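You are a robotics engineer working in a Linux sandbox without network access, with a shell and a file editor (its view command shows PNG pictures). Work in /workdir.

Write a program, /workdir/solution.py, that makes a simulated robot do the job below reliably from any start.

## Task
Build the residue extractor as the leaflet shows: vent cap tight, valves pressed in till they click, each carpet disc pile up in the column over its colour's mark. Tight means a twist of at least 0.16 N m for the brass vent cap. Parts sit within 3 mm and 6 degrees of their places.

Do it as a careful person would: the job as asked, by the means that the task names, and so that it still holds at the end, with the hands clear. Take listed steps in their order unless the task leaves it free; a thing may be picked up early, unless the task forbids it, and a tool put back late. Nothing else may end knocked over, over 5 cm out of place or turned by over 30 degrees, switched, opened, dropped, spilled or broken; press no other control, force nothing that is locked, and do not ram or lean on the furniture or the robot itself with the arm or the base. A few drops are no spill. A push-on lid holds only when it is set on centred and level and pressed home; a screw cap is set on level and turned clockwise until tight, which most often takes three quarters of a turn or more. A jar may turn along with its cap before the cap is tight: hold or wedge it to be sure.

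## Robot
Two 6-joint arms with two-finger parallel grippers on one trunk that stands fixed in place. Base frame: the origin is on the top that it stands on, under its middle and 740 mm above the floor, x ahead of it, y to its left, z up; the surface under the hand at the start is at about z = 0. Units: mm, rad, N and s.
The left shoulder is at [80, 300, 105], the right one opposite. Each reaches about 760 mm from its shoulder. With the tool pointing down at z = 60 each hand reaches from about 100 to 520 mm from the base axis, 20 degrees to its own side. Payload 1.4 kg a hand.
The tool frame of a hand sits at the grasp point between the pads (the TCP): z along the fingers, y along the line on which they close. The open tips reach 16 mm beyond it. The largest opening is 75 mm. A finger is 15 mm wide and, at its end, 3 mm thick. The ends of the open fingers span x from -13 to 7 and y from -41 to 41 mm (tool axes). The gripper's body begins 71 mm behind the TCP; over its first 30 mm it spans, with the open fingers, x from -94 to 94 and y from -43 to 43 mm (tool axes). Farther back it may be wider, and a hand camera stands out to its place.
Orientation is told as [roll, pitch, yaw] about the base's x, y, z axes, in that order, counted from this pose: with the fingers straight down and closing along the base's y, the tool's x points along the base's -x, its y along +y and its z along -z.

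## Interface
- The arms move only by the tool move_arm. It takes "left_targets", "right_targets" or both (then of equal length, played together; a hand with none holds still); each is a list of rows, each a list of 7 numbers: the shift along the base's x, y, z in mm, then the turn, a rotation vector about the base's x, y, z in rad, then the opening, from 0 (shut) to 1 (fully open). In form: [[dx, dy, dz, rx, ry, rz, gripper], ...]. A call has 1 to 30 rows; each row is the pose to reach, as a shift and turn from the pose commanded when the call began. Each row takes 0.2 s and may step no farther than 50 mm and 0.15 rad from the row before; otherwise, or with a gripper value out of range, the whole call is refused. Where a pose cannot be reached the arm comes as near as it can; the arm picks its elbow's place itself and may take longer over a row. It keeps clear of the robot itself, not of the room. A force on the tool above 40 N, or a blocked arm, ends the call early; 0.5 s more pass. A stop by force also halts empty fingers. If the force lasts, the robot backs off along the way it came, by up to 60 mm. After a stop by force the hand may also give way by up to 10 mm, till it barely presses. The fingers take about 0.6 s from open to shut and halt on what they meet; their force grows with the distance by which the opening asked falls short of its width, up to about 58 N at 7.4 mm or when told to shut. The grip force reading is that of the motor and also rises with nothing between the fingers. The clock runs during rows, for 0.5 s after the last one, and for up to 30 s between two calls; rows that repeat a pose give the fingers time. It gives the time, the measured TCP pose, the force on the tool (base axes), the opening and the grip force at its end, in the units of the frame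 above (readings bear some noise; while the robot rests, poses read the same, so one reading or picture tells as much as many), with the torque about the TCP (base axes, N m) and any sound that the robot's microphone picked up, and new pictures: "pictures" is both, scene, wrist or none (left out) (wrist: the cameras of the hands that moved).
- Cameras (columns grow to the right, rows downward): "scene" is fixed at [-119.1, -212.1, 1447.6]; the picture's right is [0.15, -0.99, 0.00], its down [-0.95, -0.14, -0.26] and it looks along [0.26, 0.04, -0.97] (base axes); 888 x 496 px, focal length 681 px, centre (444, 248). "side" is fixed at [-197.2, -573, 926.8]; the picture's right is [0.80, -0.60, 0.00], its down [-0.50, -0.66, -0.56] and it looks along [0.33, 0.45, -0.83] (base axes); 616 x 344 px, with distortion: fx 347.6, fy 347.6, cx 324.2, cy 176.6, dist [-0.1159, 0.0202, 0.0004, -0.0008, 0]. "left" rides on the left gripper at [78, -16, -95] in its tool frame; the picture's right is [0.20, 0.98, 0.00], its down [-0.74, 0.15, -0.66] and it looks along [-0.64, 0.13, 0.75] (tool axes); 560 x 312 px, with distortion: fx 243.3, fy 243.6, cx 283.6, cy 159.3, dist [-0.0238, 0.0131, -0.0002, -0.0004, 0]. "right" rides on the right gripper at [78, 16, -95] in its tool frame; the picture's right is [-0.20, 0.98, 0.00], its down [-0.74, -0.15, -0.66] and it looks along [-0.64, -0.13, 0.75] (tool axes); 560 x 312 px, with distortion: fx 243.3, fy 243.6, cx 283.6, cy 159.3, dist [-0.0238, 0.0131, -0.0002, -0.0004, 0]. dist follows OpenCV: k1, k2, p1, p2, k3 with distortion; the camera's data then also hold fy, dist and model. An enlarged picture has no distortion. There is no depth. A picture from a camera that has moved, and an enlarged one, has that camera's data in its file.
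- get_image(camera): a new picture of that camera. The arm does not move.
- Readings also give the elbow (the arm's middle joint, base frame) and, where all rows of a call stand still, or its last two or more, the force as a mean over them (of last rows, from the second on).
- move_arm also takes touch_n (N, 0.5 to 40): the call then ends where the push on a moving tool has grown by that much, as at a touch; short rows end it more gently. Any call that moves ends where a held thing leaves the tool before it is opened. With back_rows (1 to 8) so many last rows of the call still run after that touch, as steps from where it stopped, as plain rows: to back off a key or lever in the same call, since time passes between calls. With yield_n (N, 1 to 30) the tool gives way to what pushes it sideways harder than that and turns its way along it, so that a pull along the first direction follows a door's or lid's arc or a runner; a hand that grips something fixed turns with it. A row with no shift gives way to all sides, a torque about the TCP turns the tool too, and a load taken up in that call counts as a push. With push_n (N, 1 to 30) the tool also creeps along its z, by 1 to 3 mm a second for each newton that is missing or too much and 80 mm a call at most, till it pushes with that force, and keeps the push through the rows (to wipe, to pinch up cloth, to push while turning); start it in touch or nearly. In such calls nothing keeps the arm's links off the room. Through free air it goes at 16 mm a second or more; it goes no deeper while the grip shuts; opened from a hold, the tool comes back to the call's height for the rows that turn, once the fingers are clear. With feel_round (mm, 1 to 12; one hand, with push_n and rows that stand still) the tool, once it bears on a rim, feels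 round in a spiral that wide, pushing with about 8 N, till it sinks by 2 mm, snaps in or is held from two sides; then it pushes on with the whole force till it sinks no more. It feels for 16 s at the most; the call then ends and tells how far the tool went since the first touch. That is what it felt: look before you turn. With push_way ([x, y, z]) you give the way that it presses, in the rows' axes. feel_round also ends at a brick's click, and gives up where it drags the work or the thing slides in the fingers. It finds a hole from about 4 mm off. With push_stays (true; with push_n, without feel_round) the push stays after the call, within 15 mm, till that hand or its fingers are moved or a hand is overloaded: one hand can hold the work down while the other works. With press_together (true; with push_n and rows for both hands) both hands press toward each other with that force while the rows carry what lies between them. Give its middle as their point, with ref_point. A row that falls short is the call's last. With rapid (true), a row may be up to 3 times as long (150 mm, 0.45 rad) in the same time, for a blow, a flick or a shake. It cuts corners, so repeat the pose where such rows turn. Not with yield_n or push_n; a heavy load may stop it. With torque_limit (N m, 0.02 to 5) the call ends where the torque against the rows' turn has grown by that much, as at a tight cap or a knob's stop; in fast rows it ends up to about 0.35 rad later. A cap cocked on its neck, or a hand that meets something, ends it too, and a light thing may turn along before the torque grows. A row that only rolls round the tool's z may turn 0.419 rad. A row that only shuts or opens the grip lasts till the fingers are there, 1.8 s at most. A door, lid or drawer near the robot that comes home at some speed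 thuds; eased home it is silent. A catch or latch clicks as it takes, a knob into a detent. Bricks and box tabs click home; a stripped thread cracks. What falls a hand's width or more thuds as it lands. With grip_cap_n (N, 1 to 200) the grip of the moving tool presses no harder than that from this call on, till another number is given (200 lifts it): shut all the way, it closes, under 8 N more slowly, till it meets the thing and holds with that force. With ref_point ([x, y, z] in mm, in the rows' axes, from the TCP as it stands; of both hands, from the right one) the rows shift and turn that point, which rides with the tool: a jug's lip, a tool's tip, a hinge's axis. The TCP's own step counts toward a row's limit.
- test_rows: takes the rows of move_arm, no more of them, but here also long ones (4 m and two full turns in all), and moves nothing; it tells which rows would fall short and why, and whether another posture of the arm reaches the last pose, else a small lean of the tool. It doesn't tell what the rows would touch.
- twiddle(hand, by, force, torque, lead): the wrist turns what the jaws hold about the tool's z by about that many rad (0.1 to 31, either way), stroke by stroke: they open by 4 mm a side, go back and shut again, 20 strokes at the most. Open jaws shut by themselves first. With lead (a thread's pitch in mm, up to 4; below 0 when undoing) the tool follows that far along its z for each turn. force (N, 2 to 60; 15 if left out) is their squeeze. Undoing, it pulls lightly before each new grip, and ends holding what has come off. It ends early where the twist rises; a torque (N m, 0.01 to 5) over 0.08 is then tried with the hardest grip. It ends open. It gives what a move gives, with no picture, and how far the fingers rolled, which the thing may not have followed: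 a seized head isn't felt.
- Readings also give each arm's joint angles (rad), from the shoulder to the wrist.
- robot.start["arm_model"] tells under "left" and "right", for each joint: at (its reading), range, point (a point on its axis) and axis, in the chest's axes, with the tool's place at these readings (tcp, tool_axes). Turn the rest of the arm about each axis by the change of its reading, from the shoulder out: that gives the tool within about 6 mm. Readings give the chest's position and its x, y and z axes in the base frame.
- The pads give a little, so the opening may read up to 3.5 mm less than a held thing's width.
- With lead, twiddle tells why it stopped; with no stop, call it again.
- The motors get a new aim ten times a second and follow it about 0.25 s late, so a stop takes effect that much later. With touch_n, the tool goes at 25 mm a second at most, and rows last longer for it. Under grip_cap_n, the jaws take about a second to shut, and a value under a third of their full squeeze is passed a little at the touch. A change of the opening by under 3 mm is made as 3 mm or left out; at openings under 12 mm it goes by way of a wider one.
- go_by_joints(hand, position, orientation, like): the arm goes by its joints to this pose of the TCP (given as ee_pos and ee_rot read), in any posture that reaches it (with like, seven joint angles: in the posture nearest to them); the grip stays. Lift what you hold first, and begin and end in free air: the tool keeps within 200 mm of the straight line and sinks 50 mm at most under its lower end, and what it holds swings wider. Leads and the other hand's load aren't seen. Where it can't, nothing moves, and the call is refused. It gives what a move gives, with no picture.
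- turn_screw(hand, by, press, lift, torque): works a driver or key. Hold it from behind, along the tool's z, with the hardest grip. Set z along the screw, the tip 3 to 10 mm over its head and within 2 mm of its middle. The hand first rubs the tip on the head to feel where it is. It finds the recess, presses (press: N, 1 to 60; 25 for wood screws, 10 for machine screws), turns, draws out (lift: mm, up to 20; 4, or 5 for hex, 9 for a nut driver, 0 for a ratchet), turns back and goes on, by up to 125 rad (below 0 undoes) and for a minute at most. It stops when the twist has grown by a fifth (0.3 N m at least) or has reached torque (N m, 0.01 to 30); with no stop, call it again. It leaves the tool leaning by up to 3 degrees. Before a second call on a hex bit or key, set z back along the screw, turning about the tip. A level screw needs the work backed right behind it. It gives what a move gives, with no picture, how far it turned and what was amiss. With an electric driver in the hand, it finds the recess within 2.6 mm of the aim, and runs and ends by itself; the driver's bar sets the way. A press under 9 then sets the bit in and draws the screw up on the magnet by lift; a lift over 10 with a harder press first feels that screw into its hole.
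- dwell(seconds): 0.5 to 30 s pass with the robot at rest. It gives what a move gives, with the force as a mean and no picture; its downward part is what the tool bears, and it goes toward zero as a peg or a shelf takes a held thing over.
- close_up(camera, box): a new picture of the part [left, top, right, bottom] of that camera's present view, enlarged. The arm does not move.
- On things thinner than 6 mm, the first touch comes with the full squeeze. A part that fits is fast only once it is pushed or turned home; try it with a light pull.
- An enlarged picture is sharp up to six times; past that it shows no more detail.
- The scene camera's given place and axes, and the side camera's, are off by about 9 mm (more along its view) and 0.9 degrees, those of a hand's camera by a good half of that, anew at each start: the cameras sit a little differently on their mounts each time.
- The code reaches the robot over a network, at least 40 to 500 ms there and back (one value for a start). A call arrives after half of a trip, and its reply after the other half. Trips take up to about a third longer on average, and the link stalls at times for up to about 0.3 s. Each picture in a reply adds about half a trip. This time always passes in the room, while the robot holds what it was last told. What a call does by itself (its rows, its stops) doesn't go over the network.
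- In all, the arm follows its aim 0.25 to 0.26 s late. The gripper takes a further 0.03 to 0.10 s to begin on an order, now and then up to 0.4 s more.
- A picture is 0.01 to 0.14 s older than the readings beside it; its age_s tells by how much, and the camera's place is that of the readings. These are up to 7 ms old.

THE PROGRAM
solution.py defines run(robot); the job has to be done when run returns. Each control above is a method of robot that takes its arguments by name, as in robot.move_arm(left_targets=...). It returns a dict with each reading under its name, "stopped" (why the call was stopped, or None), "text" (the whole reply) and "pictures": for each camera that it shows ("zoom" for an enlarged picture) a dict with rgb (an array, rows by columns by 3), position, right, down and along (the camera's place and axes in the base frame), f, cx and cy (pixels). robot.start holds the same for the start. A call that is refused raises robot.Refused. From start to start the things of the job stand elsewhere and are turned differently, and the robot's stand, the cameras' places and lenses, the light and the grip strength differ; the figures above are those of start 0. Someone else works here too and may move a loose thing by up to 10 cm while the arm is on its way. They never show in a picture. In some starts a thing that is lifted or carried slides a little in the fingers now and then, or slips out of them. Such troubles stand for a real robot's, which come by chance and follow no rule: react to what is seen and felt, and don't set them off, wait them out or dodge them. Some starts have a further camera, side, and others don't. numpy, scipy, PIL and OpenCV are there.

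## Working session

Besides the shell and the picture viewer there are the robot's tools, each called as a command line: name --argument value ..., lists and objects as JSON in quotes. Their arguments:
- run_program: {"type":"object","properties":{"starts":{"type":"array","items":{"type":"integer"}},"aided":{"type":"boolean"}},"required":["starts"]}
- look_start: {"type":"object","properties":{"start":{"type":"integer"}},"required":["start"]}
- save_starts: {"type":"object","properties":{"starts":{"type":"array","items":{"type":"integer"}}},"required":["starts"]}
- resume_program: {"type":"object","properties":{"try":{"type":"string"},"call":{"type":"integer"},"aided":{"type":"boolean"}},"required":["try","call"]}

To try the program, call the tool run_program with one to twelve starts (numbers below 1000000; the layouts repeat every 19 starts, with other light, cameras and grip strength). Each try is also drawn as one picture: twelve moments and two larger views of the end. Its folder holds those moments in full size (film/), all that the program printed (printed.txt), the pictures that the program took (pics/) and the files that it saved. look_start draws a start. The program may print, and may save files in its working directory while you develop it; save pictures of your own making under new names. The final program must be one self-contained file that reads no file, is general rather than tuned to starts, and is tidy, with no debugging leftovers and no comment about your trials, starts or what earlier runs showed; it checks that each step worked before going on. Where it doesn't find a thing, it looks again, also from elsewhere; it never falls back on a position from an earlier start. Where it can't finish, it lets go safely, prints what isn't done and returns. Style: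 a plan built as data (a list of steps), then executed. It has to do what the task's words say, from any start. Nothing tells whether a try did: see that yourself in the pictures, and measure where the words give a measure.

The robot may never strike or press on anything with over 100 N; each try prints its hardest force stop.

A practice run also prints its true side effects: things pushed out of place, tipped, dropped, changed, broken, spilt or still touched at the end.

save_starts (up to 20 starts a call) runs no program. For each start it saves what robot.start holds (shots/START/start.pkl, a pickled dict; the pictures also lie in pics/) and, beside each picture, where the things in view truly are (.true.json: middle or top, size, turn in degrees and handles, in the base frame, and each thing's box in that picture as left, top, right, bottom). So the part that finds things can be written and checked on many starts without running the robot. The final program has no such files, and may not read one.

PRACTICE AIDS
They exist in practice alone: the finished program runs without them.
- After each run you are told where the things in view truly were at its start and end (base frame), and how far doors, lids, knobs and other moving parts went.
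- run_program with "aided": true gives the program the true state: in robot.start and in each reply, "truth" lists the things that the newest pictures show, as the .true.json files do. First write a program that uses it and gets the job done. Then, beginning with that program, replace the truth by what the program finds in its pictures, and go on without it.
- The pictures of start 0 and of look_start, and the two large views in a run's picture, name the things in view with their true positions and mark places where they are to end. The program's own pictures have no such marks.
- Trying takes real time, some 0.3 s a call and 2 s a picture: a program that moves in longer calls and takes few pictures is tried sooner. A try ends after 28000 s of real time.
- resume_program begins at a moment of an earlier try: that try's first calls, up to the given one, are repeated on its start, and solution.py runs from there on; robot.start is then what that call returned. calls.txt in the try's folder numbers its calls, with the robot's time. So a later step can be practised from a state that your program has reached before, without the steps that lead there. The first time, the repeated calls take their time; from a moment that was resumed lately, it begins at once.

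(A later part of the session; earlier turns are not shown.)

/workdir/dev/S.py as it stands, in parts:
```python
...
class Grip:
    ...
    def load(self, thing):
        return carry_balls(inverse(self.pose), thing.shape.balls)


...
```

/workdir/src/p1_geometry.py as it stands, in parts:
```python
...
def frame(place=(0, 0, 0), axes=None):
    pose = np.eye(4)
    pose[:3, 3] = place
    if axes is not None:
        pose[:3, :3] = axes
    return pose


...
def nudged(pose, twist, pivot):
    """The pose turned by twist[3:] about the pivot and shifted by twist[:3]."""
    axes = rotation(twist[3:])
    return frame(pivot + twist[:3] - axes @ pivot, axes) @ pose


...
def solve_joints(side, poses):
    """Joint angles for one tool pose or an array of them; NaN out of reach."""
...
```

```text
truly, at the start (base frame, mm): orange vial rack middle [432.0, -15.0, 31.0], turned -89.0 degrees; white extractor lid middle [457.0, -232.0, 21.0], turned -91.0 degrees; collecting vial middle [121.0, -482.0, 28.0], turned 124.0 degrees; filter column middle [179.0, 11.0, 34.0], turned -163.0 degrees; blue carpet disc middle [388.0, -386.0, 10.0], turned 128.0 degrees; collecting vial middle [287.0, -330.0, 28.0], turned 164.0 degrees; filter column middle [424.0, 269.0, 34.0], turned 172.0 degrees; yellow carpet disc middle [329.0, -371.0, 11.0], turned 111.0 degrees; collecting vial middle [158.0, -93.0, 28.0], turned -88.0 degrees; filter column middle [257.0, 53.0, 34.0], turned 78.0 degrees; red carpet disc middle [199.0, -341.0, 7.0], turned 65.0 degrees; collecting vial middle [510.0, -376.0, 28.0], turned -65.0 degrees; filter column middle [175.0, -44.0, 34.0], turned 156.0 degrees; green carpet disc middle [262.0, -474.0, 7.0], turned 156.0 degrees; teal flow valve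 middle [466.0, 159.0, 10.0], turned 62.0 degrees; teal flow valve middle [106.0, 7.0, 10.0], turned 129.0 degrees
truly, at the end (base frame, mm): orange vial rack middle [432.0, -15.0, 31.0], turned -89.0 degrees; white extractor lid middle [267.0, 456.0, 102.0], turned -23.0 degrees; collecting vial middle [121.0, -482.0, 28.0], turned 124.0 degrees; filter column middle [179.0, 11.0, 34.0], turned -163.0 degrees; blue carpet disc middle [388.0, -386.0, 10.0], turned 128.0 degrees; collecting vial middle [287.0, -330.0, 28.0], turned 164.0 degrees; filter column middle [424.0, 269.0, 34.0], turned 172.0 degrees; yellow carpet disc middle [329.0, -371.0, 11.0], turned 111.0 degrees; collecting vial middle [158.0, -93.0, 28.0], turned -88.0 degrees; filter column middle [257.0, 53.0, 34.0], turned 78.0 degrees; red carpet disc middle [199.0, -341.0, 7.0], turned 65.0 degrees; collecting vial middle [510.0, -376.0, 28.0], turned -65.0 degrees; filter column middle [175.0, -44.0, 34.0], turned 156.0 degrees; green carpet disc middle [262.0, -474.0, 7.0], turned 156.0 degrees; teal flow valve middle [262.0, 437.0, 130.0], turned -172.0 degrees; teal flow valve middle [106.0, 7.0, 10.0], turned 129.0 degrees
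Trouble: the valve would not go in
Trouble: the left arm was stopped: stopped in row 4 (left hand): the arm was blocked; the commanded pose is now the measured one
Trouble: the left arm was stopped: stopped in row 27 (left hand): the force on the tool passed its limit at 42 N (the readings are from after the stop); the commanded pose is now the measured one
Trouble: the left arm was stopped: stopped in row 9 (left hand): the force on the tool passed its limit at 43 N (the readings are from after the stop); the commanded pose is now the measured one
Trouble: the left arm was stopped: stopped in row 7 (left hand): the force on the tool passed its limit at 44 N (the readings are from after the stop); the commanded pose is now the measured one
Trouble: the left arm was stopped: stopped in row 7 (left hand): the force on the tool passed its limit at 42 N (the readings are from after the stop); the commanded pose is now the measured one
Trouble: the left arm was stopped: stopped in row 7 (left hand): the force on the tool passed its limit at 41 N (the readings are from after the stop); the commanded pose is now the measured one
Trouble: the left arm was stopped: stopped in row 7 (left hand): the force on the tool passed its limit at 42 N (the readings are from after the stop); the commanded pose is now the measured one
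Trouble: the left arm was stopped: stopped in row 6 (left hand): the force on the tool passed its limit at 43 N (the readings are from after the stop); the commanded pose is now the measured one
Trouble: the left arm was stopped: stopped in row 6 (left hand): the force on the tool passed its limit at 41 N (the readings are from after the stop); the commanded pose is now the measured one
Trouble: the left arm did not get where it was sent
Not done: press valve 2 into its port; press valve 3 into its port; press valve 4 into its port; put column 1 into its valve; put column 2 into its valve; put column 3 into its valve; put column 4 into its valve; put the blue disc into its column; put the yellow disc into its column; put the red disc into its column; put the green disc into its column

start 238: the program ran to its end; ended at 403 s after 299 calls; force stops 0; side effects: res valve2 is still touched; picture: runs/024_start238/film.png
truly, at the start (base frame, mm): orange vial rack middle [442.0, -125.0, 31.0], turned -92.0 degrees; white extractor lid middle [399.0, -394.0, 21.0], turned -91.0 degrees; collecting vial middle [137.0, -106.0, 28.0], turned 62.0 degrees; filter column middle [367.0, -47.0, 34.0], turned -162.0 degrees; blue carpet disc middle [256.0, -437.0, 7.0], turned 112.0 degrees; collecting vial middle [84.0, -559.0, 28.0], turned -135.0 degrees; filter column middle [344.0, 196.0, 34.0], turned -109.0 degrees; yellow carpet disc middle [207.0, -599.0, 7.0], turned 64.0 degrees; collecting vial middle [311.0, -598.0, 28.0], turned 70.0 degrees; filter column middle [64.0, -79.0, 34.0], turned 68.0 degrees; red carpet disc middle [146.0, -364.0, 7.0], turned -116.0 degrees; collecting vial middle [124.0, -131.0, 11.0], turned -92.0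 degrees; filter column middle [181.0, -52.0, 34.0], turned -66.0 degrees; green carpet disc middle [453.0, -556.0, 7.0], turned -73.0 degrees; teal flow valve middle [463.0, 33.0, 10.0], turned 99.0 degrees; teal flow valve middle [371.0, -175.0, 10.0], turned 98.0 degrees
truly, at the end (base frame, mm): orange vial rack middle [442.0, -125.0, 31.0], turned -92.0 degrees; white extractor lid middle [248.0, 258.0, 21.0], turned 108.0 degrees; collecting vial middle [137.0, -106.0, 28.0], turned 62.0 degrees; filter column middle [376.0, 0.0, 16.0], turned 175.0 degrees; blue carpet disc middle [256.0, -437.0, 7.0], turned 112.0 degrees; collecting vial middle [84.0, -559.0, 28.0], turned -135.0 degrees; filter column middle [345.0, 244.0, 12.0], turned -174.0 degrees; yellow carpet disc middle [207.0, -599.0, 7.0], turned 64.0 degrees; collecting vial middle [311.0, -598.0, 28.0], turned 70.0 degrees; filter column middle [64.0, -79.0, 34.0], turned 68.0 degrees; red carpet disc middle [146.0, -364.0, 7.0], turned -116.0 degrees; collecting vial middle [124.0, -131.0, 11.0], turned -92.0 degrees; filter column middle [181.0, -52.0, 34.0], turned -66.0 degrees; green carpet disc middle [453.0, -556.0, 7.0], turned -73.0 degrees; teal flow valve middle [463.0, 33.0, 10.0], turned 99.0 degrees; teal flow valve middle [371.0, -175.0, 10.0], turned 98.0 degrees
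Trouble: the left arm was stopped: stopped in row 4 (left hand): the arm was blocked; the commanded pose is now the measured one
Trouble: the left arm did not get where it was sent
Trouble: the left arm did not get where it was sent
Trouble: the left arm did not get where it was sent
Trouble: the left arm did not get where it was sent
Trouble: the left arm did not get where it was sent
Trouble: the left arm did not get where it was sent
Trouble: the left arm did not get where it was sent
Trouble: the left arm did not get where it was sent
Trouble: the left arm did not get where it was sent
Trouble: the left arm did not get where it was sent
Not done: press valve 1 into its port; press valve 2 into its port; press valve 3 into its port; press valve 4 into its port; put column 1 into its valve; put column 2 into its valve; put column 3 into its valve; put column 4 into its valve; put the blue disc into its column; put the yellow disc into its column; put the red disc into its column; put the green disc into its column

start 239: the program ran to its end; ended at 581 s after 372 calls; force stops 0; side effects: res valve2 is still touched; picture: runs/024_start239/film.png
truly, at the start (base frame, mm): orange vial rack middle [423.0, -260.0, 31.0], turned -80.0 degrees; white extractor lid middle [441.0, -474.0, 21.0], turned -90.0 degrees; collecting vial middle [562.0, -671.0, 28.0], turned 160.0 degrees; filter column middle [227.0, -147.0, 34.0], turned -173.0 degrees; blue carpet disc middle [347.0, -621.0, 15.0], turned -5.0 degrees; collecting vial middle [326.0, -565.0, 28.0], turned -148.0 degrees; filter column middle [220.0, -46.0, 42.0], turned -128.0 degrees; yellow carpet disc middle [208.0, -502.0, 7.0], turned -104.0 degrees; collecting vial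 middle [75.0, -544.0, 28.0], turned 63.0 degrees; filter column middle [89.0, -84.0, 34.0], turned -162.0 degrees; red carpet disc middle [129.0, -425.0, 7.0], turned 72.0 degrees; collecting vial middle [130.0, -563.0, 28.0], turned 122.0 degrees; filter column middle [462.0, -88.0, 34.0], turned -40.0 degrees; green carpet disc middle [366.0, -417.0, 7.0], turned -153.0 degrees; teal flow valve middle [135.0, 24.0, 10.0], turned -147.0 degrees; teal flow valve middle [162.0, -372.0, 10.0], turned 175.0 degrees
truly, at the end (base frame, mm): orange vial rack middle [449.0, -206.0, 31.0], turned -81.0 degrees; white extractor lid middle [264.0, -354.0, 125.0], turned -95.0 degrees; collecting vial middle [562.0, -671.0, 28.0], turned 160.0 degrees; filter column middle [227.0, -147.0, 34.0], turned -173.0 degrees; blue carpet disc middle [347.0, -621.0, 15.0], turned -5.0 degrees; collecting vial middle [326.0, -565.0, 28.0], turned -148.0 degrees; filter column middle [220.0, -46.0, 42.0], turned -128.0 degrees; yellow carpet disc middle [208.0, -502.0, 7.0], turned -104.0 degrees; collecting vial middle [75.0, -544.0, 28.0], turned 63.0 degrees; filter column middle [89.0, -84.0, 34.0], turned -162.0 degrees; red carpet disc middle [129.0, -425.0, 7.0], turned 72.0 degrees; collecting vial middle [130.0, -563.0, 28.0], turned 122.0 degrees; filter column middle [462.0, -88.0, 34.0], turned -40.0 degrees; green carpet disc middle [366.0, -417.0, 7.0], turned -153.0 degrees; teal flow valve middle [135.0, 24.0, 10.0], turned -147.0 degrees; teal flow valve middle [162.0, -372.0, 10.0], turned 175.0 degrees
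Trouble: the right arm did not get where it was sent
Trouble: the fingers have missed the valve
Trouble: the right arm cannot keep to a straight line
Trouble: there is no place to put the valve down
Trouble: there is no place to put the valve down
Trouble: there is no place to put the valve down
Trouble: there is no place to put the valve down
Trouble: there is no place to put the valve down
Trouble: there is no place to put the valve down
Trouble: there is no place to put the valve down
Trouble: there is no place to put the valve down
Trouble: the right arm did not get where it was sent
Not done: press valve 1 into its port; press valve 2 into its port; press valve 3 into its port; press valve 4 into its port; put column 1 into its valve; put column 2 into its valve; put column 3 into its valve; put column 4 into its valve; put the blue disc into its column; put the yellow disc into its column; put the red disc into its column; put the green disc into its column

start 242: the program ran to its end; ended at 715 s after 445 calls; force stops 0; side effects: res valve3 is still touched; picture: runs/024_start242/film.png
truly, at the start (base frame, mm): orange vial rack middle [442.0, -224.0, 31.0], turned -93.0 degrees; white extractor lid middle [428.0, -442.0, 21.0], turned -86.0 degrees; collecting vial middle [322.0, -715.0, 28.0], turned -66.0 degrees; filter column middle [503.0, -20.0, 34.0], turned 2.0 degrees; blue carpet disc middle [148.0, -493.0, 7.0], turned 168.0 degrees; collecting vial middle [409.0, -685.0, 28.0], turned -2.0 degrees; filter column middle [257.0, -41.0, 42.0], turned 136.0 degrees; yellow carpet disc middle [268.0, -634.0, 15.0], turned -28.0 degrees; collecting vial middle [103.0, -564.0, 28.0], turned 33.0 degrees; filter column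 middle [288.0, -132.0, 34.0], turned 47.0 degrees; red carpet disc middle [333.0, -524.0, 7.0], turned 26.0 degrees; collecting vial middle [176.0, -290.0, 28.0], turned -97.0 degrees; filter column middle [362.0, -140.0, 34.0], turned -159.0 degrees; green carpet disc middle [107.0, -506.0, 7.0], turned 136.0 degrees; teal flow valve middle [128.0, -216.0, 10.0], turned 148.0 degrees; teal flow valve middle [235.0, 19.0, 11.0], turned 144.0 degrees
truly, at the end (base frame, mm): orange vial rack middle [442.0, -224.0, 31.0], turned -93.0 degrees; white extractor lid middle [243.0, -451.0, 109.0], turned -123.0 degrees; collecting vial middle [322.0, -715.0, 28.0], turned -66.0 degrees; filter column middle [503.0, -20.0, 34.0], turned 2.0 degrees; blue carpet disc middle [148.0, -493.0, 7.0], turned 168.0 degrees; collecting vial middle [409.0, -685.0, 28.0], turned -2.0 degrees; filter column middle [257.0, -41.0, 42.0], turned 136.0 degrees; yellow carpet disc middle [268.0, -634.0, 15.0], turned -28.0 degrees; collecting vial middle [103.0, -564.0, 28.0], turned 33.0 degrees; filter column middle [288.0, -132.0, 34.0], turned 47.0 degrees; red carpet disc middle [333.0, -524.0, 7.0], turned 26.0 degrees; collecting vial middle [176.0, -290.0, 28.0], turned -97.0 degrees; filter column middle [362.0, -140.0, 34.0], turned -159.0 degrees; green carpet disc middle [107.0, -506.0, 7.0], turned 136.0 degrees; teal flow valve middle [128.0, -216.0, 10.0], turned 148.0 degrees; teal flow valve middle [271.0, -400.0, 140.0], turned 20.0 degrees
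Trouble: the left arm was stopped: stopped in row 4 (left hand): the arm was blocked; the commanded pose is now the measured one
Trouble: the left arm did not get where it was sent
Trouble: the right arm did not get where it was sent
Trouble: the lid was not seen under the valve
Trouble: there is no place to put the valve down
Trouble: there is no place to put the valve down
Trouble: there is no place to put the valve down
Trouble: there is no place to put the valve down
Trouble: there is no place to put the valve down
Trouble: there is no place to put the valve down
Trouble: there is no place to put the valve down
Not done: press valve 2 into its port; press valve 3 into its port; press valve 4 into its port; put column 1 into its valve; put column 2 into its valve; put column 3 into its valve; put column 4 into its valve; put the blue disc into its column; put the yellow disc into its column; put the red disc into its column; put the green disc into its column

start 245: the program ran to its end; ended at 1396 s after 612 calls; force stops 0; side effects: none; picture: runs/024_start245/film.png
truly, at the start (base frame, mm): orange vial rack middle [456.0, -63.0, 31.0], turned 136.0 degrees; white extractor lid middle [637.0, -201.0, 21.0], turned -46.0 degrees; collecting vial middle [602.0, -263.0, 28.0], turned 74.0 degrees; filter column middle [282.0, 99.0, 34.0], turned 164.0 degrees; blue carpet disc middle [641.0, -540.0, 7.0], turned -26.0 degrees; collecting vial middle [759.0, -435.0, 28.0], turned 157.0 degrees; filter column middle [375.0, 147.0, 34.0], turned 124.0 degrees; yellow carpet disc middle [493.0, -473.0, 7.0], turned -119.0 degrees; collecting vial middle [344.0, -377.0, 28.0], turned 70.0 degrees; filter column middle [284.0, 199.0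, 34.0], turned -16.0 degrees; red carpet disc middle [465.0, -396.0, 7.0], turned 136.0 degrees; collecting vial middle [496.0, -559.0, 28.0], turned -127.0 degrees; filter column middle [190.0, 42.0, 13.0], turned -117.0 degrees; green carpet disc middle [731.0, -336.0, 15.0], turned 175.0 degrees; teal flow valve middle [268.0, -99.0, 10.0], turned 100.0 degrees; teal flow valve middle [140.0, 55.0, 10.0], turned 126.0 degrees
truly, at the end (base frame, mm): orange vial rack middle [245.0, -501.0, 31.0], turned 45.0 degrees; white extractor lid middle [637.0, -201.0, 21.0], turned -46.0 degrees; collecting vial middle [64.0, 117.0, 28.0], turned -151.0 degrees; filter column middle [282.0, 99.0, 34.0], turned 164.0 degrees; blue carpet disc middle [641.0, -540.0, 7.0], turned -26.0 degrees; collecting vial middle [759.0, -435.0, 28.0], turned 157.0 degrees; filter column middle [375.0, 147.0, 34.0], turned 124.0 degrees; yellow carpet disc middle [493.0, -473.0, 7.0], turned -119.0 degrees; collecting vial middle [344.0, -377.0, 28.0], turned 70.0 degrees; filter column middle [284.0, 199.0, 34.0], turned -16.0 degrees; red carpet disc middle [465.0, -396.0, 7.0], turned 136.0 degrees; collecting vial middle [496.0, -559.0, 28.0], turned -127.0 degrees; filter column middle [190.0, 42.0, 13.0], turned -117.0 degrees; green carpet disc middle [731.0, -336.0, 15.0], turned 175.0 degrees; teal flow valve middle [268.0, -99.0, 10.0], turned 100.0 degrees; teal flow valve middle [140.0, 55.0, 10.0], turned 126.0 degrees
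Trouble: no way was found to bring a lid to its place
Trouble: no way was found to bring a lid to its place
SKIP put the lid on
SKIP put the lid on
SKIP put the lid on
SKIP put the lid on
SKIP put the lid on
SKIP put the lid on
SKIP put the lid on
SKIP put the lid on
SKIP put the lid on
SKIP put the lid on
SKIP put the lid on
SKIP put the lid on
SKIP put the lid on
SKIP put the lid on
SKIP put the lid on
SKIP put the lid on
SKIP put the lid on
SKIP put the lid on
SKIP put the lid on
SKIP put the lid on
Not done: the whole job
```

```bash
cd /workdir/runs; cat ../dev/t74.py; for s in 228 229 231 232 235 236 237 238 239 242; do echo "--- $s"; grep -E "PICK.*valve.*final|pushed|heard|blocked" 024_start$s/out.txt | sed -e 's/stopped in row//' -e 's/; the commanded.*//' | cut -c1-130 | head -14; done
```

```text
from d1 import *
import sys
np.set_printoptions(precision=1,suppress=True)
run=sys.argv[1]; L=pickle.load(open(rundir(run)+'/log.pkl','rb'))
a,b=map(int,sys.argv[2:4]); last={}
for n in range(1,b+1):
    m,k,r=L[n-1]
    for h in('left','right'):
        if h+'_joint angles' in r:
            q=np.array(r[h+'_joint angles'])[[0,1,3,4,5,6]]; p=np.array(r[h+'_ee_pos'])
            if n>=a and (h+'_targets' in k or k.get('hand')==h):
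                print(n,m[:4],h[0],len(k.get(h+'_targets',[])),'q',[round(x,2) for x in q.tolist()],'dq',((q-last[h][0])*1000).round().astype(int),'dp',p-last[h][1],'F',np.array(r[h+'_force']),[l[:150] for l in r['text'].split('\n') if not l.startswith(('left','right','time_s','chest'))])
            last[h]=q,p
--- 228
[375 620s]   PICK left valve@[155,98,10] final lean 72 h 27 cost 0.34 1.74
[442 709s]   ! move_arm  4 (left hand): the arm was blocked
[442 709s]   TROUBLE the left arm was stopped:  4 (left hand): the arm was blocked
--- 229
[187 276s]   PICK right valve@[238,113,10] final lean 56 h 23 cost 0.23 0.89
[218 308s]   PICK right valve@[167,114,10] final lean 56 h 27 cost 0.19 0.76
[264 330s]   PICK left valve@[167,114,10] final lean 72 h 27 cost 0.19 1.67
[315 426s]   ! move_arm  4 (left hand): the arm was blocked
[315 426s]   TROUBLE the left arm was stopped:  4 (left hand): the arm was blocked
[1238 1132s]   PICK left valve@[181,282,9] final lean 80 h 27 cost 0.11 2.03
[1279 1200s]   PICK right valve@[160,99,10] final lean 48 h 23 cost 0.01 1.90
[1291 1236s]   ! move_arm  26 (left hand): the arm was blocked (arm near the other arm)
[1291 1236s]   TROUBLE the left arm was stopped:  26 (left hand): the arm was blocked (arm near the other arm)
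--- 231
[120 241s]   PICK right valve@[278,64,10] final lean 64 h 27 cost 0.00 2.59
[160 311s]   ! move_arm None [heard: snap]
[162 314s]     pushed [-1.55 -0.4  -9.93] heard: snap
[172 318s]   PICK left valve@[310,253,10] final lean 72 h 23 cost 0.06 3.28
[239 413s]   ! move_arm None [heard: snap]
[241 416s]     pushed [ -2.    -1.25 -10.45] heard: snap
[256 420s]   PICK left valve@[450,-16,9] final lean 96 h 27 cost 0.64 2.85
[329 524s]   ! move_arm None [heard: snap]
[331 527s]     pushed [  0.35   0.16 -13.75] heard: snap
[1473 1505s]   ! move_arm None [heard: thud]
--- 232
[200 349s]   PICK right valve@[131,-56,10] final lean 72 h 27 cost 0.13 1.98
[255 431s]     pushed [-0.04  1.3  -9.7 ] 
[280 465s]   PICK left valve@[279,-142,10] final lean 72 h 27 cost 0.19 1.75
[336 542s]   ! move_arm  4 (left hand): the arm was blocked
[336 542s]   TROUBLE the left arm was stopped:  4 (left hand): the arm was blocked
[360 567s]   PICK left valve@[256,219,9] final lean 64 h 23 cost 0.16 2.25
[411 616s]   PICK left valve@[179,221,10] final lean 56 h 23 cost 0.12 2.71
[449 668s]   PICK left valve@[176,224,10] final lean 56 h 27 cost 0.05 0.87
[493 713s]   PICK left valve@[179,221,10] final lean 56 h 23 cost 0.06 2.17
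[536 756s]   PICK right valve@[452,-89,9] final lean 64 h 27 cost 0.05 2.80
[574 824s]   PICK left valve@[180,220,10] final lean 64 h 23 cost 0.05 3.26
[603 876s]   PICK left valve@[182,215,10] final lean 64 h 27 cost 0.03 1.43
[654 918s]   PICK right valve@[78,102,10] final lean 56 h 23 cost 0.12 2.49
--- 235
[119 258s]   PICK left valve@[571,317,9] final lean 56 h 23 cost 0.43 0.91
[206 410s]   PICK left valve@[62,118,10] final lean 56 h 27 cost 0.09 1.77
[236 464s]   ! move_arm None [heard: snap]
[238 467s]     pushed [-1.24 -0.25 -9.38] heard: snap
[250 471s]   PICK right valve@[212,141,10] final lean 64 h 27 cost 0.90 1.24
[360 640s]   PICK right valve@[60,-124,10] final lean 56 h 23 cost 0.14 1.81
[407 716s]   ! move_arm None [heard: snap]
[409 719s]     pushed [-0.77 -0.16 -9.71] heard: snap
[427 723s]   PICK right valve@[148,166,10] final lean 80 h 27 cost 0.36 2.05
[503 805s]   PICK right valve@[96,-63,10] final lean 72 h 23 cost 0.16 2.79
[537 878s]   ! move_arm None [heard: snap]
[539 881s]     pushed [ -1.82  -0.28 -11.02] heard: snap
[696 978s]   PICK right valve@[175,143,10] final lean 72 h 27 cost 0.17 1.67
[732 1068s]   PICK left valve@[90,-44,10] final lean 56 h 27 cost 0.47 1.04
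--- 236
[287 424s]   PICK left valve@[366,228,9] final lean 80 h 27 cost 0.96 2.03
[358 507s]   ! move_arm  4 (left hand): the arm was blocked
[358 507s]   TROUBLE the left arm was stopped:  4 (left hand): the arm was blocked
[568 762s]   PICK right valve@[158,-143,10] final lean 56 h 23 cost 0.24 0.88
[614 799s]   PICK left valve@[77,-105,10] final lean 56 h 23 cost 0.27 1.82
[655 849s]     pushed [-11.59  13.21 -29.38] 
[691 879s]     pushed [-17.73  20.41 -54.32] 
[752 931s]     pushed [-15.96  22.85 -53.38] 
[793 952s]   PICK left valve@[285,278,10] final lean 56 h 27 cost 0.13 0.87
[842 1001s]   PICK left valve@[262,279,10] final lean 56 h 27 cost 0.12 1.81
[896 1050s]   PICK left valve@[258,279,10] final lean 56 h 27 cost 0.11 2.54
[1053 1222s]   PICK left valve@[514,304,10] final lean 96 h 27 cost 0.04 3.32
[1199 1336s]   PICK right valve@[407,-258,10] final lean 56 h 27 cost 0.17 0.89
--- 237
[221 306s]   PICK left valve@[163,310,10] final lean 56 h 23 cost 0.08 0.88
[396 443s]   PICK left valve@[200,279,10] final lean 56 h 23 cost 0.06 1.84
[434 485s]   ! move_arm None [heard: snap]
[436 488s]     pushed [ -2.27  -0.14 -10.5 ] heard: snap
[440 491s]   PICK left valve@[464,164,10] final lean 72 h 27 cost 0.37 1.67
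[496 559s]   ! move_arm  4 (left hand): the arm was blocked
[496 559s]   TROUBLE the left arm was stopped:  4 (left hand): the arm was blocked
--- 238
[223 309s]   PICK left valve@[247,181,10] final lean 72 h 27 cost 0.03 1.75
[255 350s]   ! move_arm  4 (left hand): the arm was blocked
[255 350s]   TROUBLE the left arm was stopped:  4 (left hand): the arm was blocked
[260 359s]   ! move_arm None [heard: pop stops so far: 1]
--- 239
[249 376s]   PICK right valve@[444,-35,10] final lean 72 h 27 cost 0.28 1.98
[286 449s]   ! move_arm None [heard: snap]
[288 451s]     pushed [ -0.35   1.3  -12.48] heard: snap
[292 458s]   PICK left valve@[281,-254,125] final lean 48 h 23 cost 0.01 0.43
[299 475s]   PICK right valve@[281,-254,126] final lean 16 h 23 cost 0.71 0.88
[360 556s]     pushed [-17.02   9.41 -36.23] 
--- 242
[166 294s]   PICK left valve@[238,20,12] final lean 64 h 27 cost 0.69 1.24
[194 356s]   ! move_arm  4 (left hand): the arm was blocked
[194 356s]   TROUBLE the left arm was stopped:  4 (left hand): the arm was blocked
[213 379s]   PICK left valve@[180,243,10] final lean 56 h 23 cost 0.04 1.78
[286 480s]   ! move_arm None [heard: snap stops so far: 1]
[288 483s]     pushed [  0.14  -0.73 -10.53] heard: snap
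[329 487s]   PICK left valve@[168,-90,10] final lean 64 h 23 cost 0.70 1.87
[362 563s]   PICK right valve@[202,159,10] final lean 72 h 27 cost 0.16 1.95
[412 646s]   ! move_arm None [heard: snap stops so far: 1]
[414 649s]     pushed [ -1.39   0.95 -11.7 ] heard: snap
[416 651s]   PICK right valve@[299,-294,128] final lean 24 h 23 cost 0.82 0.79
```

```bash
cd /workdir/dev; cat > t79.py <<'EOF'
# pushes: aim minus reading per call
from d1 import *
import sys
np.set_printoptions(precision=1,suppress=True)
run=sys.argv[1]; L=pickle.load(open(rundir(run)+'/log.pkl','rb')); h=sys.argv[2]
a,b=map(int,sys.argv[3:5]); last=None; tot=np.zeros(6); p0=None
for n in range(1,b+1):
    m,k,r=L[n-1]
    if h+'_joint angles' in r:
        q=np.array(r[h+'_joint angles'])[[0,1,3,4,5,6]]; p=np.array(r[h+'_ee_pos'])
        if n>=a and h+'_targets' in k:
            if p0 is None: p0=last[1]; q0=last[0]; print('q',q0.round(2).tolist())
            tot=tot+np.array(k[h+'_targets'][-1][:6])
            print(n,len(k[h+'_targets']),'aim',tot[:3],(tot[3:]*57.3),'dq',((q-q0)*1000).round().astype(int),'dp',p-p0,'F',np.array(r[h+'_force']),'op',r[h+'_opening'],[l[:70] for l in r['text'].split('\n') if not l.startswith(('left','right','time_s','chest'))])
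        last=q,p
EOF
python t79.py 024_start231 right 153 163; python t79.py 024_start231 left 322 332;  python t79.py 024_start238 left 246 262; python t79.py 024_start228 left 433 444
```

```text
q [-0.24, 0.08, 2.2, 1.33, 0.47, 1.01]
154 10 aim [ 2.3 -0.4 -8.7] [0.7 2.8 0.1] dq [ -3  51   2  21 -13   3] dp [ 2.5 -1.2 -5.5] F [-1.5 -3.1  1.5] op 17.8 []
157 3 aim [ -3.2  -2.8 -31. ] [-2.   4.8  1.5] dq [-5 59  5 11 -5  9] dp [ 2.8 -1.5 -9.3] F [ 0.  -0.4  6.1] op 17.8 []
158 3 aim [ -6.4  -5.5 -48.4] [-4.9  3.6  3.4] dq [-5 72  9 -5 -1  9] dp [  3.5  -1.9 -13.9] F [-0.4 -0.9 11.7] op 17.8 []
159 3 aim [-12.2  -9.7 -62.5] [-9.8  1.2  5.6] dq [ -5  63  18 -27  -1  12] dp [  3.3  -1.8 -15.2] F [ 3.7 -3.6 13. ] op 17.8 []
160 3 aim [-13.6 -13.7 -84.3] [-12.2   2.8   6.9] dq [ -5  80  23 -40   2   3] dp [  2.8  -1.8 -20.3] F [-2.1 -0.2 20.2] op 17.8 ['heard: snap']
161 5 aim [ -1.9  -4.6 -39.5] [-3.7  3.   2.1] dq [ -7  82  19 -19  -3  -5] dp [  2.6  -2.1 -17.9] F [-1.8  0.6  6. ] op 17.8 []
162 1 aim [  2.3  -1.8 -17.9] [ 1.2  4.1 -0.3] dq [ -8  84  18  -8 -12 -12] dp [  2.8  -2.1 -15.9] F [-3.2  0.2  1.1] op 17.8 []
163 2 aim [  2.3  -1.8 -17.9] [ 1.2  4.1 -0.3] dq [ -7  84  16  -8 -12 -12] dp [  2.9  -2.  -15.6] F [-1.4  0.2 -0.8] op 28.8 []
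q [0.73, 0.22, 2.47, -1.24, 0.74, 0.09]
324 6 aim [ 0.5 -0.6 -8.2] [ 0.8  0.9 -0. ] dq [ 0 14  0 -2  2  0] dp [ 0.6 -0.5 -5.4] F [ 0.5  1.2 -0.2] op 17.5 []
327 4 aim [-10.    8.  -55.3] [ 7.   7.9 -0.3] dq [  2  25   6 -11   0  -3] dp [-0.5 -0.3 -9.6] F [ 1.5 -2.   8.3] op 17.5 []
328 3 aim [-17.9  19.3 -92.4] [12.3 14.3 -0.1] dq [ -4  41  16 -34   2  -5] dp [  0.7   1.7 -15.1] F [ 1.6 -3.5 12. ] op 17.5 []
329 3 aim [ -35.2   22.4 -123.2] [16.8 19.6 -1.8] dq [  3  61  20 -51   0  -3] dp [ -2.2   0.2 -22. ] F [ 0.1  2.7 15.8] op 17.5 ['heard: snap']
330 5 aim [ -9.4   5.4 -53.8] [ 6.   6.8 -0.7] dq [  2  60  20 -70   4   2] dp [ -0.5   0.  -17.4] F [ 2.6 -0.9  1. ] op 17.5 []
331 2 aim [ -0.5  -0.1 -17.3] [0.1 0.6 0.1] dq [  0  60  18 -77   7   6] dp [  0.6   0.  -15.7] F [ 2.4 -1.9 -1.9] op 17.5 []
332 2 aim [ -0.5  -0.1 -17.3] [0.1 0.6 0.1] dq [  0  60  18 -77   7   6] dp [  1.1   0.1 -15.8] F [-0.4 -0.8 -0.3] op 28.5 []
q [1.26, 0.52, 1.53, -0.18, 1.84, 0.13]
249 5 aim [-0.4 -0.9 -7.2] [ 0.7  0.2 -0.1] dq [-1  5  0 -2  0  0] dp [ 0.9 -0.4 -3.1] F [-2.   2.6  1.1] op 18.0 []
253 4 aim [ -6.6  17.8 -77.9] [10.6  3.4 -0.3] dq [ 0 14  6 -4 -2  2] dp [  0.2  -0.5 -10. ] F [-0.8  2.3  9.4] op 18.0 []
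254 4 aim [ -15.3   43.7 -124.1] [19.6  5.6 -1.2] dq [  0  16  16 -16  -4  -2] dp [ -0.5  -0.1 -13.8] F [-1.8  1.1 13.6] op 18.0 []
255 4 aim [ -21.2   79.  -185.3] [29.5  9.8  0.9] dq [  0  14  39 -56   0  -2] dp [  0.   -0.3 -14.5] F [ 0.7 -1.1  0.8] op 18.0 ['heard: snap', 'stops so far: 1', 'stopped in row 4 (left hand): the arm was blocked; the commanded pose ']
256 2 aim [ -21.2   79.  -185.3] [29.5  9.8  0.9] dq [  0  14  39 -58   0  -2] dp [ -0.3  -0.7 -12.9] F [-1.2  1.2 -0.1] op 18.0 ['stops so far: 1']
257 7 aim [ -19.6   77.6 -154.5] [29.1  9.6  1.1] dq [  0  12 -35  63  -2  -2] dp [-0.4  0.3 -5.2] F [ 1.  -3.5 -0.5] op 18.0 ['stops so far: 1']
260 25 aim [ -45.3  511.8 -285.5] [118.4  36.2 -20.3] dq [-387 -278  412 1389   85 -707] dp [ -13.3  444.7 -100.4] F [ 1.8  0.5 12.7] op 17.6 ['heard: pop', 'stops so far: 1']
262 2 aim [ -45.3  511.8 -285.5] [118.4  36.2 -20.3] dq [-389 -279  409 1398   94 -708] dp [-12.6 447.1 -98.3] F [-0.6  1.2  1.7] op 17.6 ['stops so far: 1']
q [0.78, -0.17, 2.36, -0.26, 1.04, -0.2]
434 4 aim [-0.3 -0.6 -0.1] [-0.3  0.9  0.3] dq [ 0  6  0 -2  0 15] dp [-0.2 -0.5 -1.4] F [ 0.   1.7 -1.9] op 17.6 []
437 6 aim [ 0.3 -1.1 -7.4] [0.5 1.6 0.3] dq [ 2 14 -1 -2  2 13] dp [ 0.1 -1.1 -4.8] F [-1.8  2.1 -1. ] op 17.6 []
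440 4 aim [-13.5  16.1 -59.1] [7.6 7.7 1. ] dq [  0  20  11 -14   4  10] dp [ 0.1 -0.3 -8.9] F [ 1.  -1.4  7.9] op 17.6 []
441 4 aim [-32.1  33.5 -96.6] [13.4 14.2  1. ] dq [  2  25  25 -33   4   8] dp [ -0.6   0.4 -14.1] F [ 0.   2.2 12.8] op 17.6 []
442 4 aim [ -46.9   57.9 -132.1] [20.  19.7  2.3] dq [ -4  28  48 -77   0  15] dp [ -0.1   0.8 -15.6] F [-0.8  0.8  1.8] op 17.6 ['heard: snap', 'stops so far: 1', 'stopped in row 4 (left hand): the arm was blocked; the commanded pose ']
443 2 aim [ -46.9   57.9 -132.1] [20.  19.7  2.3] dq [ -4  27  48 -79  -2  15] dp [ -0.1   0.6 -15.3] F [ 0.6 -0.5  2.1] op 17.6 ['stops so far: 1']
444 7 aim [-48.7  54.2 -98.5] [20.1 19.1  2.3] dq [ 10 -14 -40 108  14   8] dp [-5.8  2.3  1.2] F [ 0.8  1.7 -1.9] op 17.6 ['stops so far: 1']
```

```bash
cd /workdir/dev; python t79.py 024_start232 right 243 256 | cut -c1-200; for s in 232 234 235 239; do echo "--- $s"; grep -B4 -m2 "did not get" ../runs/024_start$s/out.txt | grep -v " fit " | cut -c1-150; done
```

```text
q [0.94, -0.95, 2.65, 0.51, 2.7, 0.67]
245 3 aim [ -5.9  -2.  -23.4] [-2.8  3.8  1.7] dq [ 2  2  4  2 -5  6] dp [-0.1  1.1 -1.5] F [-4.5  0.6  8.9] op 17.8 []
246 3 aim [-13.3 -11.1 -41.6] [-6.6  7.4  2.3] dq [  4  -5  12  -5 -10   4] dp [-0.6  2.  -3.5] F [-6.2  4.  13.7] op 17.8 []
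247 3 aim [-22.6 -15.6 -64.2] [-10.1  12.4   4.1] dq [  4  -5  23 -16 -17   2] dp [-0.4  3.  -6.5] F [-5.8  2.  17.7] op 17.8 []
248 3 aim [-31.3 -20.8 -82. ] [-12.6  16.3   5.3] dq [  2  -9  25 -21 -17  -1] dp [-0.2  2.9 -6.7] F [-7.1  3.4 17.6] op 17.8 []
249 3 aim [-40.8 -25.9 -97.6] [-14.8  20.5   6.3] dq [  2  -9  25 -21 -17  -1] dp [-0.2  2.9 -6.7] F [-5.8  2.4 18.1] op 17.8 []
250 3 aim [ -48.6  -30.8 -107.5] [-16.6  23.6   7. ] dq [  2  -9  28 -21 -17  -3] dp [-0.4  2.8 -7.6] F [-6.   3.8 19.7] op 17.8 []
251 3 aim [ -57.   -36.3 -117.9] [-18.1  26.6   7.5] dq [  0  -7  42 -31 -26  -5] dp [ -0.6   3.4 -12.3] F [-1.6  2.8 14.9] op 17.8 []
252 3 aim [ -66.   -43.9 -130.4] [-19.8  29.3   8. ] dq [  0  -7  42 -31 -26  -5] dp [ -0.6   3.4 -12.4] F [-2.4  2.5 14.5] op 17.8 []
253 3 aim [ -75.1  -50.2 -138.7] [-21.6  32.4   8.6] dq [  0  -7  42 -31 -26  -5] dp [ -0.6   3.4 -12.4] F [-2.   2.9 14.3] op 17.8 []
254 8 aim [-16.9  -2.7 -51.6] [-5.4 10.2  4.2] dq [  0  -7  42 -31 -26  -5] dp [ -0.6   3.4 -12.4] F [-2.3  2.6 15.6] op 17.8 []
255 2 aim [-0.2  2.7 -9.2] [1.2 0.7 0. ] dq [ -7  -9  35 -35 -12  -7] dp [ 0.8  0.5 -8.1] F [-0.1  2.5  2.1] op 17.8 []
256 6 aim [ 0.8 -0.4  8.9] [ 1.3 -0.  -1. ] dq [-12   3 -19  49 -26  23] dp [-1.7 -1.2 -1.2] F [ 2.3  4.8 -0.5] op 17.8 []
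--- 232
[258 433s]     placing valve aside 2.25 lean 10.49 depth 3.79 seen [lid base valve]
[258 433s]   line_up right [right left] <Seat>
[259 436s]   TROUBLE the right arm did not get where it was sent
--
[670 944s]   ! move_arm None [stops so far: 1]
[670 944s]   insert right <Seat> <Stance>
[671 951s]   ! move_arm None [stops so far: 1]
[672 957s]   ! move_arm None [stops so far: 1]
[672 957s]   TROUBLE the right arm did not get where it was sent
--- 234
[59 102s]   confirm left vial@[310,-270,28]
[62 111s]   TROUBLE the left arm did not get where it was sent
--
[100 192s]   complete
[100 192s]   visit [154.44 129.59  40.31] [[-213.84  -97.16 1006.92]]
[102 200s]   TROUBLE the left arm did not get where it was sent
--- 235
[442 762s]     steer [-1.8  0.6 -6.6] [0.2 0.2 0.2] -> [-1.   0.9 -5.6] in 7
[443 764s]     pinch 17.30 of 19 F 53.20
[444 766s]   insert right <Seat> <Stance>
[446 775s]   TROUBLE the right arm did not get where it was sent
--
[710 1032s]     steer [-2.1  2.1 -1.2] [-0.   0.1  0.1] -> [-0.5  1.  -0.9] in 7
[711 1034s]     pinch 17.80 of 19 F 52.60
[712 1036s]   insert right <Seat> <Stance>
[714 1046s]   TROUBLE the right arm did not get where it was sent
--- 239
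[282 443s]     placing valve aside 0.11 lean 0.85 depth 2.56 seen [valve lid]
[282 443s]   enter right [right left] <Seat> -> True
[286 449s]   ! move_arm None [heard: snap]
[288 451s]     pushed [ -0.35   1.3  -12.48] heard: snap
[290 454s]   TROUBLE the right arm did not get where it was sent
```

```bash
cd /workdir/dev; cat > t80.py <<'EOF'
# where the rows aimed (in joints) against where the arm went
from d1 import *
import sys
np.set_printoptions(precision=2,suppress=True)
run=sys.argv[1]; L=pickle.load(open(rundir(run)+'/log.pkl','rb'))
a,b=map(int,sys.argv[2:4]); aim={}
def pose(r,h): return frame(r[h+'_ee_pos'],Rotation.from_euler('xyz',r[h+'_ee_rot']).as_matrix()@FINGERS_DOWN)
def Q(r,h):
    s=SIDES[h]; a,b,_,c,d,e,f=r[h+'_joint angles']; return np.array([-s*a,b,c,d,-s*(e-np.pi/2),-s*f])
for n in range(1,b+1):
    m,k,r=L[n-1]
    for h in SIDES:
        if m=='go_by_joints' and k['hand']==h:
            aim[h]=frame(k['position'],Rotation.from_euler('xyz',k['orientation']).as_matrix()@FINGERS_DOWN)
            if n>=a: print(n,'gbj',h,solve_joints(SIDES[h],aim[h]),'got',Q(r,h))
        if m=='move_arm' and h+'_targets' in k:
            P=[nudged(aim[h],np.array(w[:6]),aim[h][:3,3]) for w in k[h+'_targets']]; aim[h]=pose(r,h) if r['stopped'] else P[-1]
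            if n>=a:
                qs=solve_joints(SIDES[h],np.array(P))
                print(n,h,len(P),'aim',qs[-1],'got',Q(r,h),'p',np.array(r[h+'_ee_pos']).round(),'F',np.array(r[h+'_force']).round(),[l[:110] for l in r['text'].split('\n') if not l.startswith(('left','right','time_s','chest','stops'))])
                if len(sys.argv)>4: print(qs[::int(sys.argv[4])])
EOF
python t80.py 024_start234 55 66; python t80.py 024_start234 100 104; python t80.py 024_start235 444 448;  python t80.py 024_start235 712 715; python t80.py 024_start239 288 293; python t80.py 024_start232 244 259 | cut -c1-150;python t80.py 024_start232 670 672
```

```text
58 left 11 aim [-0.77  0.32  1.43  1.18  0.44 -0.8 ] got [-0.77  0.33  1.43  1.19  0.44 -0.79] p [256. -26. 154.] F [ 2. -1.  1.] []
61 left 30 aim [-1.29  0.48  1.05  1.54 -0.39  0.82] got [-1.28  0.45  1.09  1.51 -0.37  0.8 ] p [252. -27. 191.] F [-1.  8. -5.] []
62 left 8 aim [-1.31  0.59  1.04  1.54 -0.43  0.92] got [-1.29  0.45  1.08  1.51 -0.39  0.84] p [252. -29. 195.] F [-1.  9. -5.] []
63 gbj left [-1.29  0.45  1.08  1.51 -0.39  0.84] got [-1.29  0.45  1.08  1.51 -0.39  0.85]
64 left 26 aim [ 0.93 -0.5   2.1   1.    0.06  0.12] got [ 0.93 -0.5   2.11  1.    0.06  0.12] p [198. 477. 159.] F [-1. -1.  0.] []
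65 right 11 aim [-1.3  -0.55  2.15  0.9   0.    0.  ] got [-1.3  -0.55  2.15  0.9   0.    0.  ] p [ 122. -529.  164.] F [ 1. -0. -0.] []
101 right 15 aim [-0.6  -0.56  2.14  0.91 -0.02  0.01] got [-0.61 -0.56  2.14  0.91 -0.02  0.01] p [ 256. -432.  168.] F [-1. -2. -1.] []
102 left 14 aim [-0.29 -0.44  2.11  1.57  0.55 -0.26] got [-0.18 -0.44  2.1   1.51  0.5  -0.23] p [150. 193. 168.] F [2. 3. 1.] []
103 gbj left [-0.18 -0.43  2.09  1.52  0.49 -0.23] got [-0.18 -0.44  2.1   1.51  0.5  -0.24]
104 left 15 aim [ 0.92 -0.46  2.09  1.02  0.07  0.14] got [ 0.92 -0.47  2.12  1.02  0.07  0.14] p [198. 470. 147.] F [-2. -3. -5.] []
444 right 5 aim [ 1.56  0.52  1.51  0.83  0.18 -1.67] got [ 1.56  0.51  1.51  0.85  0.23 -1.67] p [146. 158.  65.] F [ 1.  2. -1.] []
445 right 30 aim [ 0.71 -0.59  2.7  -0.41 -0.34 -0.07] got [ 0.69 -0.59  2.56 -0.2  -0.35 -0.13] p [288. -42. 193.] F [-1. -0.  2.] []
446 right 5 aim [ 0.72 -0.55  2.68 -0.39 -0.32 -0.08] got [ 0.69 -0.54  2.57 -0.2  -0.35 -0.13] p [292. -40. 178.] F [ 0.  0. -1.] []
447 gbj right [ 0.69 -0.53  2.57 -0.21 -0.35 -0.13] got [ 0.69 -0.54  2.57 -0.2  -0.35 -0.13]
448 right 2 aim [ 0.69 -0.53  2.57 -0.21 -0.35 -0.13] got [ 0.69 -0.54  2.57 -0.2  -0.35 -0.13] p [292. -40. 177.] F [-2.  0.  2.] []
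712 right 5 aim [ 1.55  0.49  1.63  0.67  0.25 -1.6 ] got [ 1.54  0.5   1.64  0.65  0.25 -1.6 ] p [156. 160.  43.] F [ 0.  0. -2.] []
713 right 30 aim [ 0.79 -0.82  2.62 -0.09 -0.08 -0.02] got [ 0.83 -0.82  2.62 -0.09 -0.02 -0.04] p [270. -71. 209.] F [0. 3. 3.] []
714 right 7 aim [ 0.79 -0.69  2.6  -0.06 -0.05 -0.01] got [ 0.81 -0.69  2.63 -0.11 -0.03  0.  ] p [280. -63. 169.] F [ 1.  2. -2.] []
715 gbj right [ 0.81 -0.67  2.64 -0.15 -0.07  0.  ] got [ 0.81 -0.68  2.63 -0.12 -0.05  0.  ]
288 right 1 aim [ 0.9  -0.95  2.66  0.5   1.02  0.63] got [ 0.9  -0.95  2.67  0.5   1.02  0.62] p [ 273. -239.  143.] F [-0.  3.  5.] []
289 right 2 aim [ 0.9  -0.95  2.66  0.5   1.02  0.63] got [ 0.89 -0.95  2.68  0.58  0.98  0.63] p [ 264. -244.  128.] F [-1.  1.  2.] []
290 right 6 aim [ 0.89 -0.94  2.56  0.67  0.98  0.63] got [ 0.88 -0.92  2.6   0.77  0.94  0.62] p [ 250. -256.  125.] F [-2.  3. -0.] []
291 gbj right [ 0.88 -0.92  2.59  0.77  0.94  0.63] got [ 0.89 -0.91  2.6   0.77  0.94  0.63]
292 right 10 aim [ 0.88 -0.87  2.38  0.93  0.94  0.63] got [ 0.88 -0.86  2.38  0.94  0.93  0.62] p [ 251. -256.  176.] F [1. 0. 1.] []
293 right 18 aim [-0.6  -0.56  2.13  0.86 -0.01  0.  ] got [-0.6  -0.55  2.14  0.85 -0.01  0.  ] p [ 266. -440.  175.] F [ 2.  0. -1.] []
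245 right 3 aim [ 0.94 -0.94  2.7   0.54  1.1   0.67] got [ 0.95 -0.95  2.65  0.51  1.13  0.67] p [ 273. -242.  156.] F [-4.  1.  9.] []
246 right 3 aim [ 0.93 -0.94  2.73  0.59  1.07  0.66] got [ 0.95 -0.96  2.66  0.5   1.12  0.67] p [ 272. -241.  154.] F [-6.  4. 14.] []
247 right 3 aim [ 0.93 -0.92  2.76  0.64  1.03  0.66] got [ 0.95 -0.96  2.67  0.49  1.12  0.67] p [ 272. -240.  151.] F [-6.  2. 18.] []
248 right 3 aim [ 0.93 -0.91  2.79  0.67  0.99  0.65] got [ 0.95 -0.96  2.68  0.48  1.12  0.67] p [ 273. -240.  151.] F [-7.  3. 18.] []
249 right 3 aim [ 0.93 -0.9   2.81  0.72  0.95  0.66] got [ 0.95 -0.96  2.68  0.48  1.12  0.67] p [ 273. -240.  151.] F [-6.  2. 18.] []
250 right 3 aim [ 0.93 -0.89  2.83  0.75  0.92  0.66] got [ 0.95 -0.96  2.68  0.48  1.12  0.67] p [ 272. -240.  150.] F [-6.  4. 20.] []
251 right 3 aim [ 0.93 -0.88  2.84  0.79  0.9   0.67] got [ 0.94 -0.96  2.69  0.47  1.11  0.66] p [ 272. -240.  146.] F [-2.  3. 15.] []
252 right 3 aim [ 0.93 -0.89  2.88  0.81  0.87  0.66] got [ 0.94 -0.96  2.69  0.47  1.11  0.66] p [ 272. -240.  145.] F [-2.  2. 14.] []
253 right 3 aim [ 0.93 -0.88  2.89  0.84  0.85  0.66] got [ 0.94 -0.96  2.69  0.47  1.11  0.66] p [ 272. -240.  145.] F [-2.  3. 14.] []
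254 right 8 aim [ 0.94 -0.93  2.74  0.6   1.02  0.67] got [ 0.94 -0.96  2.69  0.47  1.11  0.66] p [ 272. -240.  145.] F [-2.  3. 16.] []
255 right 2 aim [ 0.94 -0.95  2.69  0.47  1.11  0.67] got [ 0.94 -0.96  2.69  0.47  1.12  0.66] p [ 274. -242.  150.] F [-0.  2.  2.] []
256 right 6 aim [ 0.94 -0.95  2.63  0.52  1.13  0.67] got [ 0.93 -0.95  2.63  0.56  1.11  0.69] p [ 271. -244.  157.] F [ 2.  5. -0.] []
259 right 4 aim [ 1.04 -1.02  2.71  0.49  1.26  0.7 ] got [ 1.04 -1.02  2.69  0.58  1.23  0.82] p [ 262. -245.  154.] F [1. 2. 1.] []
670 right 5 aim [ 1.54  0.12  2.05  0.31 -0.01 -0.  ] got [ 1.55  0.11  2.05  0.27  0.01 -0.01] p [ 71. 109.  70.] F [ 1. -0. -2.] []
671 right 30 aim [-0.08 -0.6   2.35  0.82 -0.64  1.03] got [ 0.03 -0.6   2.26  0.82 -0.49  1.1 ] p [ 285. -181.  189.] F [3. 1. 3.] []
672 right 27 aim [-1.04 -0.55  2.5   1.1  -0.99  1.63] got [-0.98 -0.57  2.42  1.19 -0.93  1.7 ] p [ 275. -333.  180.] F [ 0. -1. -2.] []
```

```bash
cd /workdir/dev; python - <<'EOF'
from d1 import *
L=pickle.load(open(rundir('024_start235')+'/log.pkl','rb'))
print(L[445][2]['text']); print(L[444][2]['time_s']-L[443][2]['time_s'],L[445][2]['time_s']-L[444][2]['time_s'])
EOF
python t80.py 024_start235 445 446 2;  grep -E "^\[4(2[7-9]|3[0-9]|4[0-9]) " ../runs/024_start235/out.txt | grep -v " fit " | cut -c1-150
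```

```text
time_s: 774.7
left_ee_pos: [262.7, 433.4, 170.4]
left_ee_rot: [-0.026, -0.667, 0.616]
left_force: [0.0, -0.1, -0.2]
left_moment: [0.02, -0.02, -0.03]
left_opening: 74.4
left_finger_force: 0.1
left_joint angles: [-0.593, -0.546, 0.0, 2.135, 0.887, 1.557, 0.017]
left_elbow: [-37.1, 234.2, 331.0]
right_ee_pos: [292.0, -40.1, 177.6]
right_ee_rot: [-0.173, -1.332, 1.232]
right_force: [0.3, 0.5, -0.6]
right_moment: [-0.04, 0.02, -0.01]
right_opening: 17.3
right_finger_force: 52.7
right_joint angles: [0.693, -0.541, 0.0, 2.566, -0.204, 1.22, -0.129]
right_elbow: [-29.0, -374.0, 331.0]
right joints allow a turn about the tool's z of: [2.094, -1.92]
chest position: [-0.2, 0.0, 105.0]
chest axes: [[1.0, 0.0, 0.0], [0.0, 1.0, 0.0], [0.0, 0.0, 1.0]]
7.2000000000000455 2.0
445 right 30 aim [ 0.71 -0.59  2.7  -0.41 -0.34 -0.07] got [ 0.69 -0.59  2.56 -0.2  -0.35 -0.13] p [288. -42. 193.] F [-1. -0.  2.] []
[[ 1.56  0.46  1.51  0.84  0.21 -1.67]
 [ 1.56  0.32  1.52  0.85  0.23 -1.67]
 [ 1.56  0.14  1.52  0.85  0.23 -1.67]
 [ 1.56  0.05  1.52  0.84  0.23 -1.67]
 [ 1.5   0.    1.61  0.74  0.17 -1.55]
 [ 1.44 -0.05  1.69  0.66  0.13 -1.45]
 [ 1.38 -0.1   1.77  0.58  0.1  -1.34]
 [ 1.33 -0.15  1.85  0.5   0.06 -1.24]
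 [ 1.27 -0.2   1.92  0.41  0.02 -1.13]
 [ 1.22 -0.25  2.    0.33 -0.01 -1.02]
 [ 1.1  -0.34  2.16  0.17 -0.09 -0.81]
 [ 0.99 -0.44  2.31  0.   -0.16 -0.6 ]
 [ 0.88 -0.54  2.46 -0.16 -0.23 -0.39]
 [ 0.77 -0.64  2.62 -0.33 -0.3  -0.18]
 [ 0.71 -0.69  2.7  -0.41 -0.34 -0.07]]
446 right 5 aim [ 0.72 -0.55  2.68 -0.39 -0.32 -0.08] got [ 0.69 -0.54  2.57 -0.2  -0.35 -0.13] p [292. -40. 178.] F [ 0.  0. -1.] []
[[ 0.71 -0.54  2.7  -0.41 -0.34 -0.07]
 [ 0.71 -0.53  2.7  -0.41 -0.34 -0.07]
 [ 0.72 -0.55  2.68 -0.39 -0.32 -0.08]]
[427 723s]   PICK right valve@[148,166,10] final lean 80 h 27 cost 0.36 2.05
[430 748s]   recheck right valve@[148,166,10]
[431 748s]   confirm right valve@[148,166,10] 0.48
[442 762s]     steer [-1.8  0.6 -6.6] [0.2 0.2 0.2] -> [-1.   0.9 -5.6] in 7
[443 764s]     pinch 17.30 of 19 F 53.20
[444 766s]   insert right <Seat> <Stance>
[446 775s]   TROUBLE the right arm did not get where it was sent
[446 775s] ===== press valve 3 into its port cpu 73.79
[446 775s]   recover
[446 775s]   back_off left
[448 777s]   back_off right
[448 777s]   set_aside right
```

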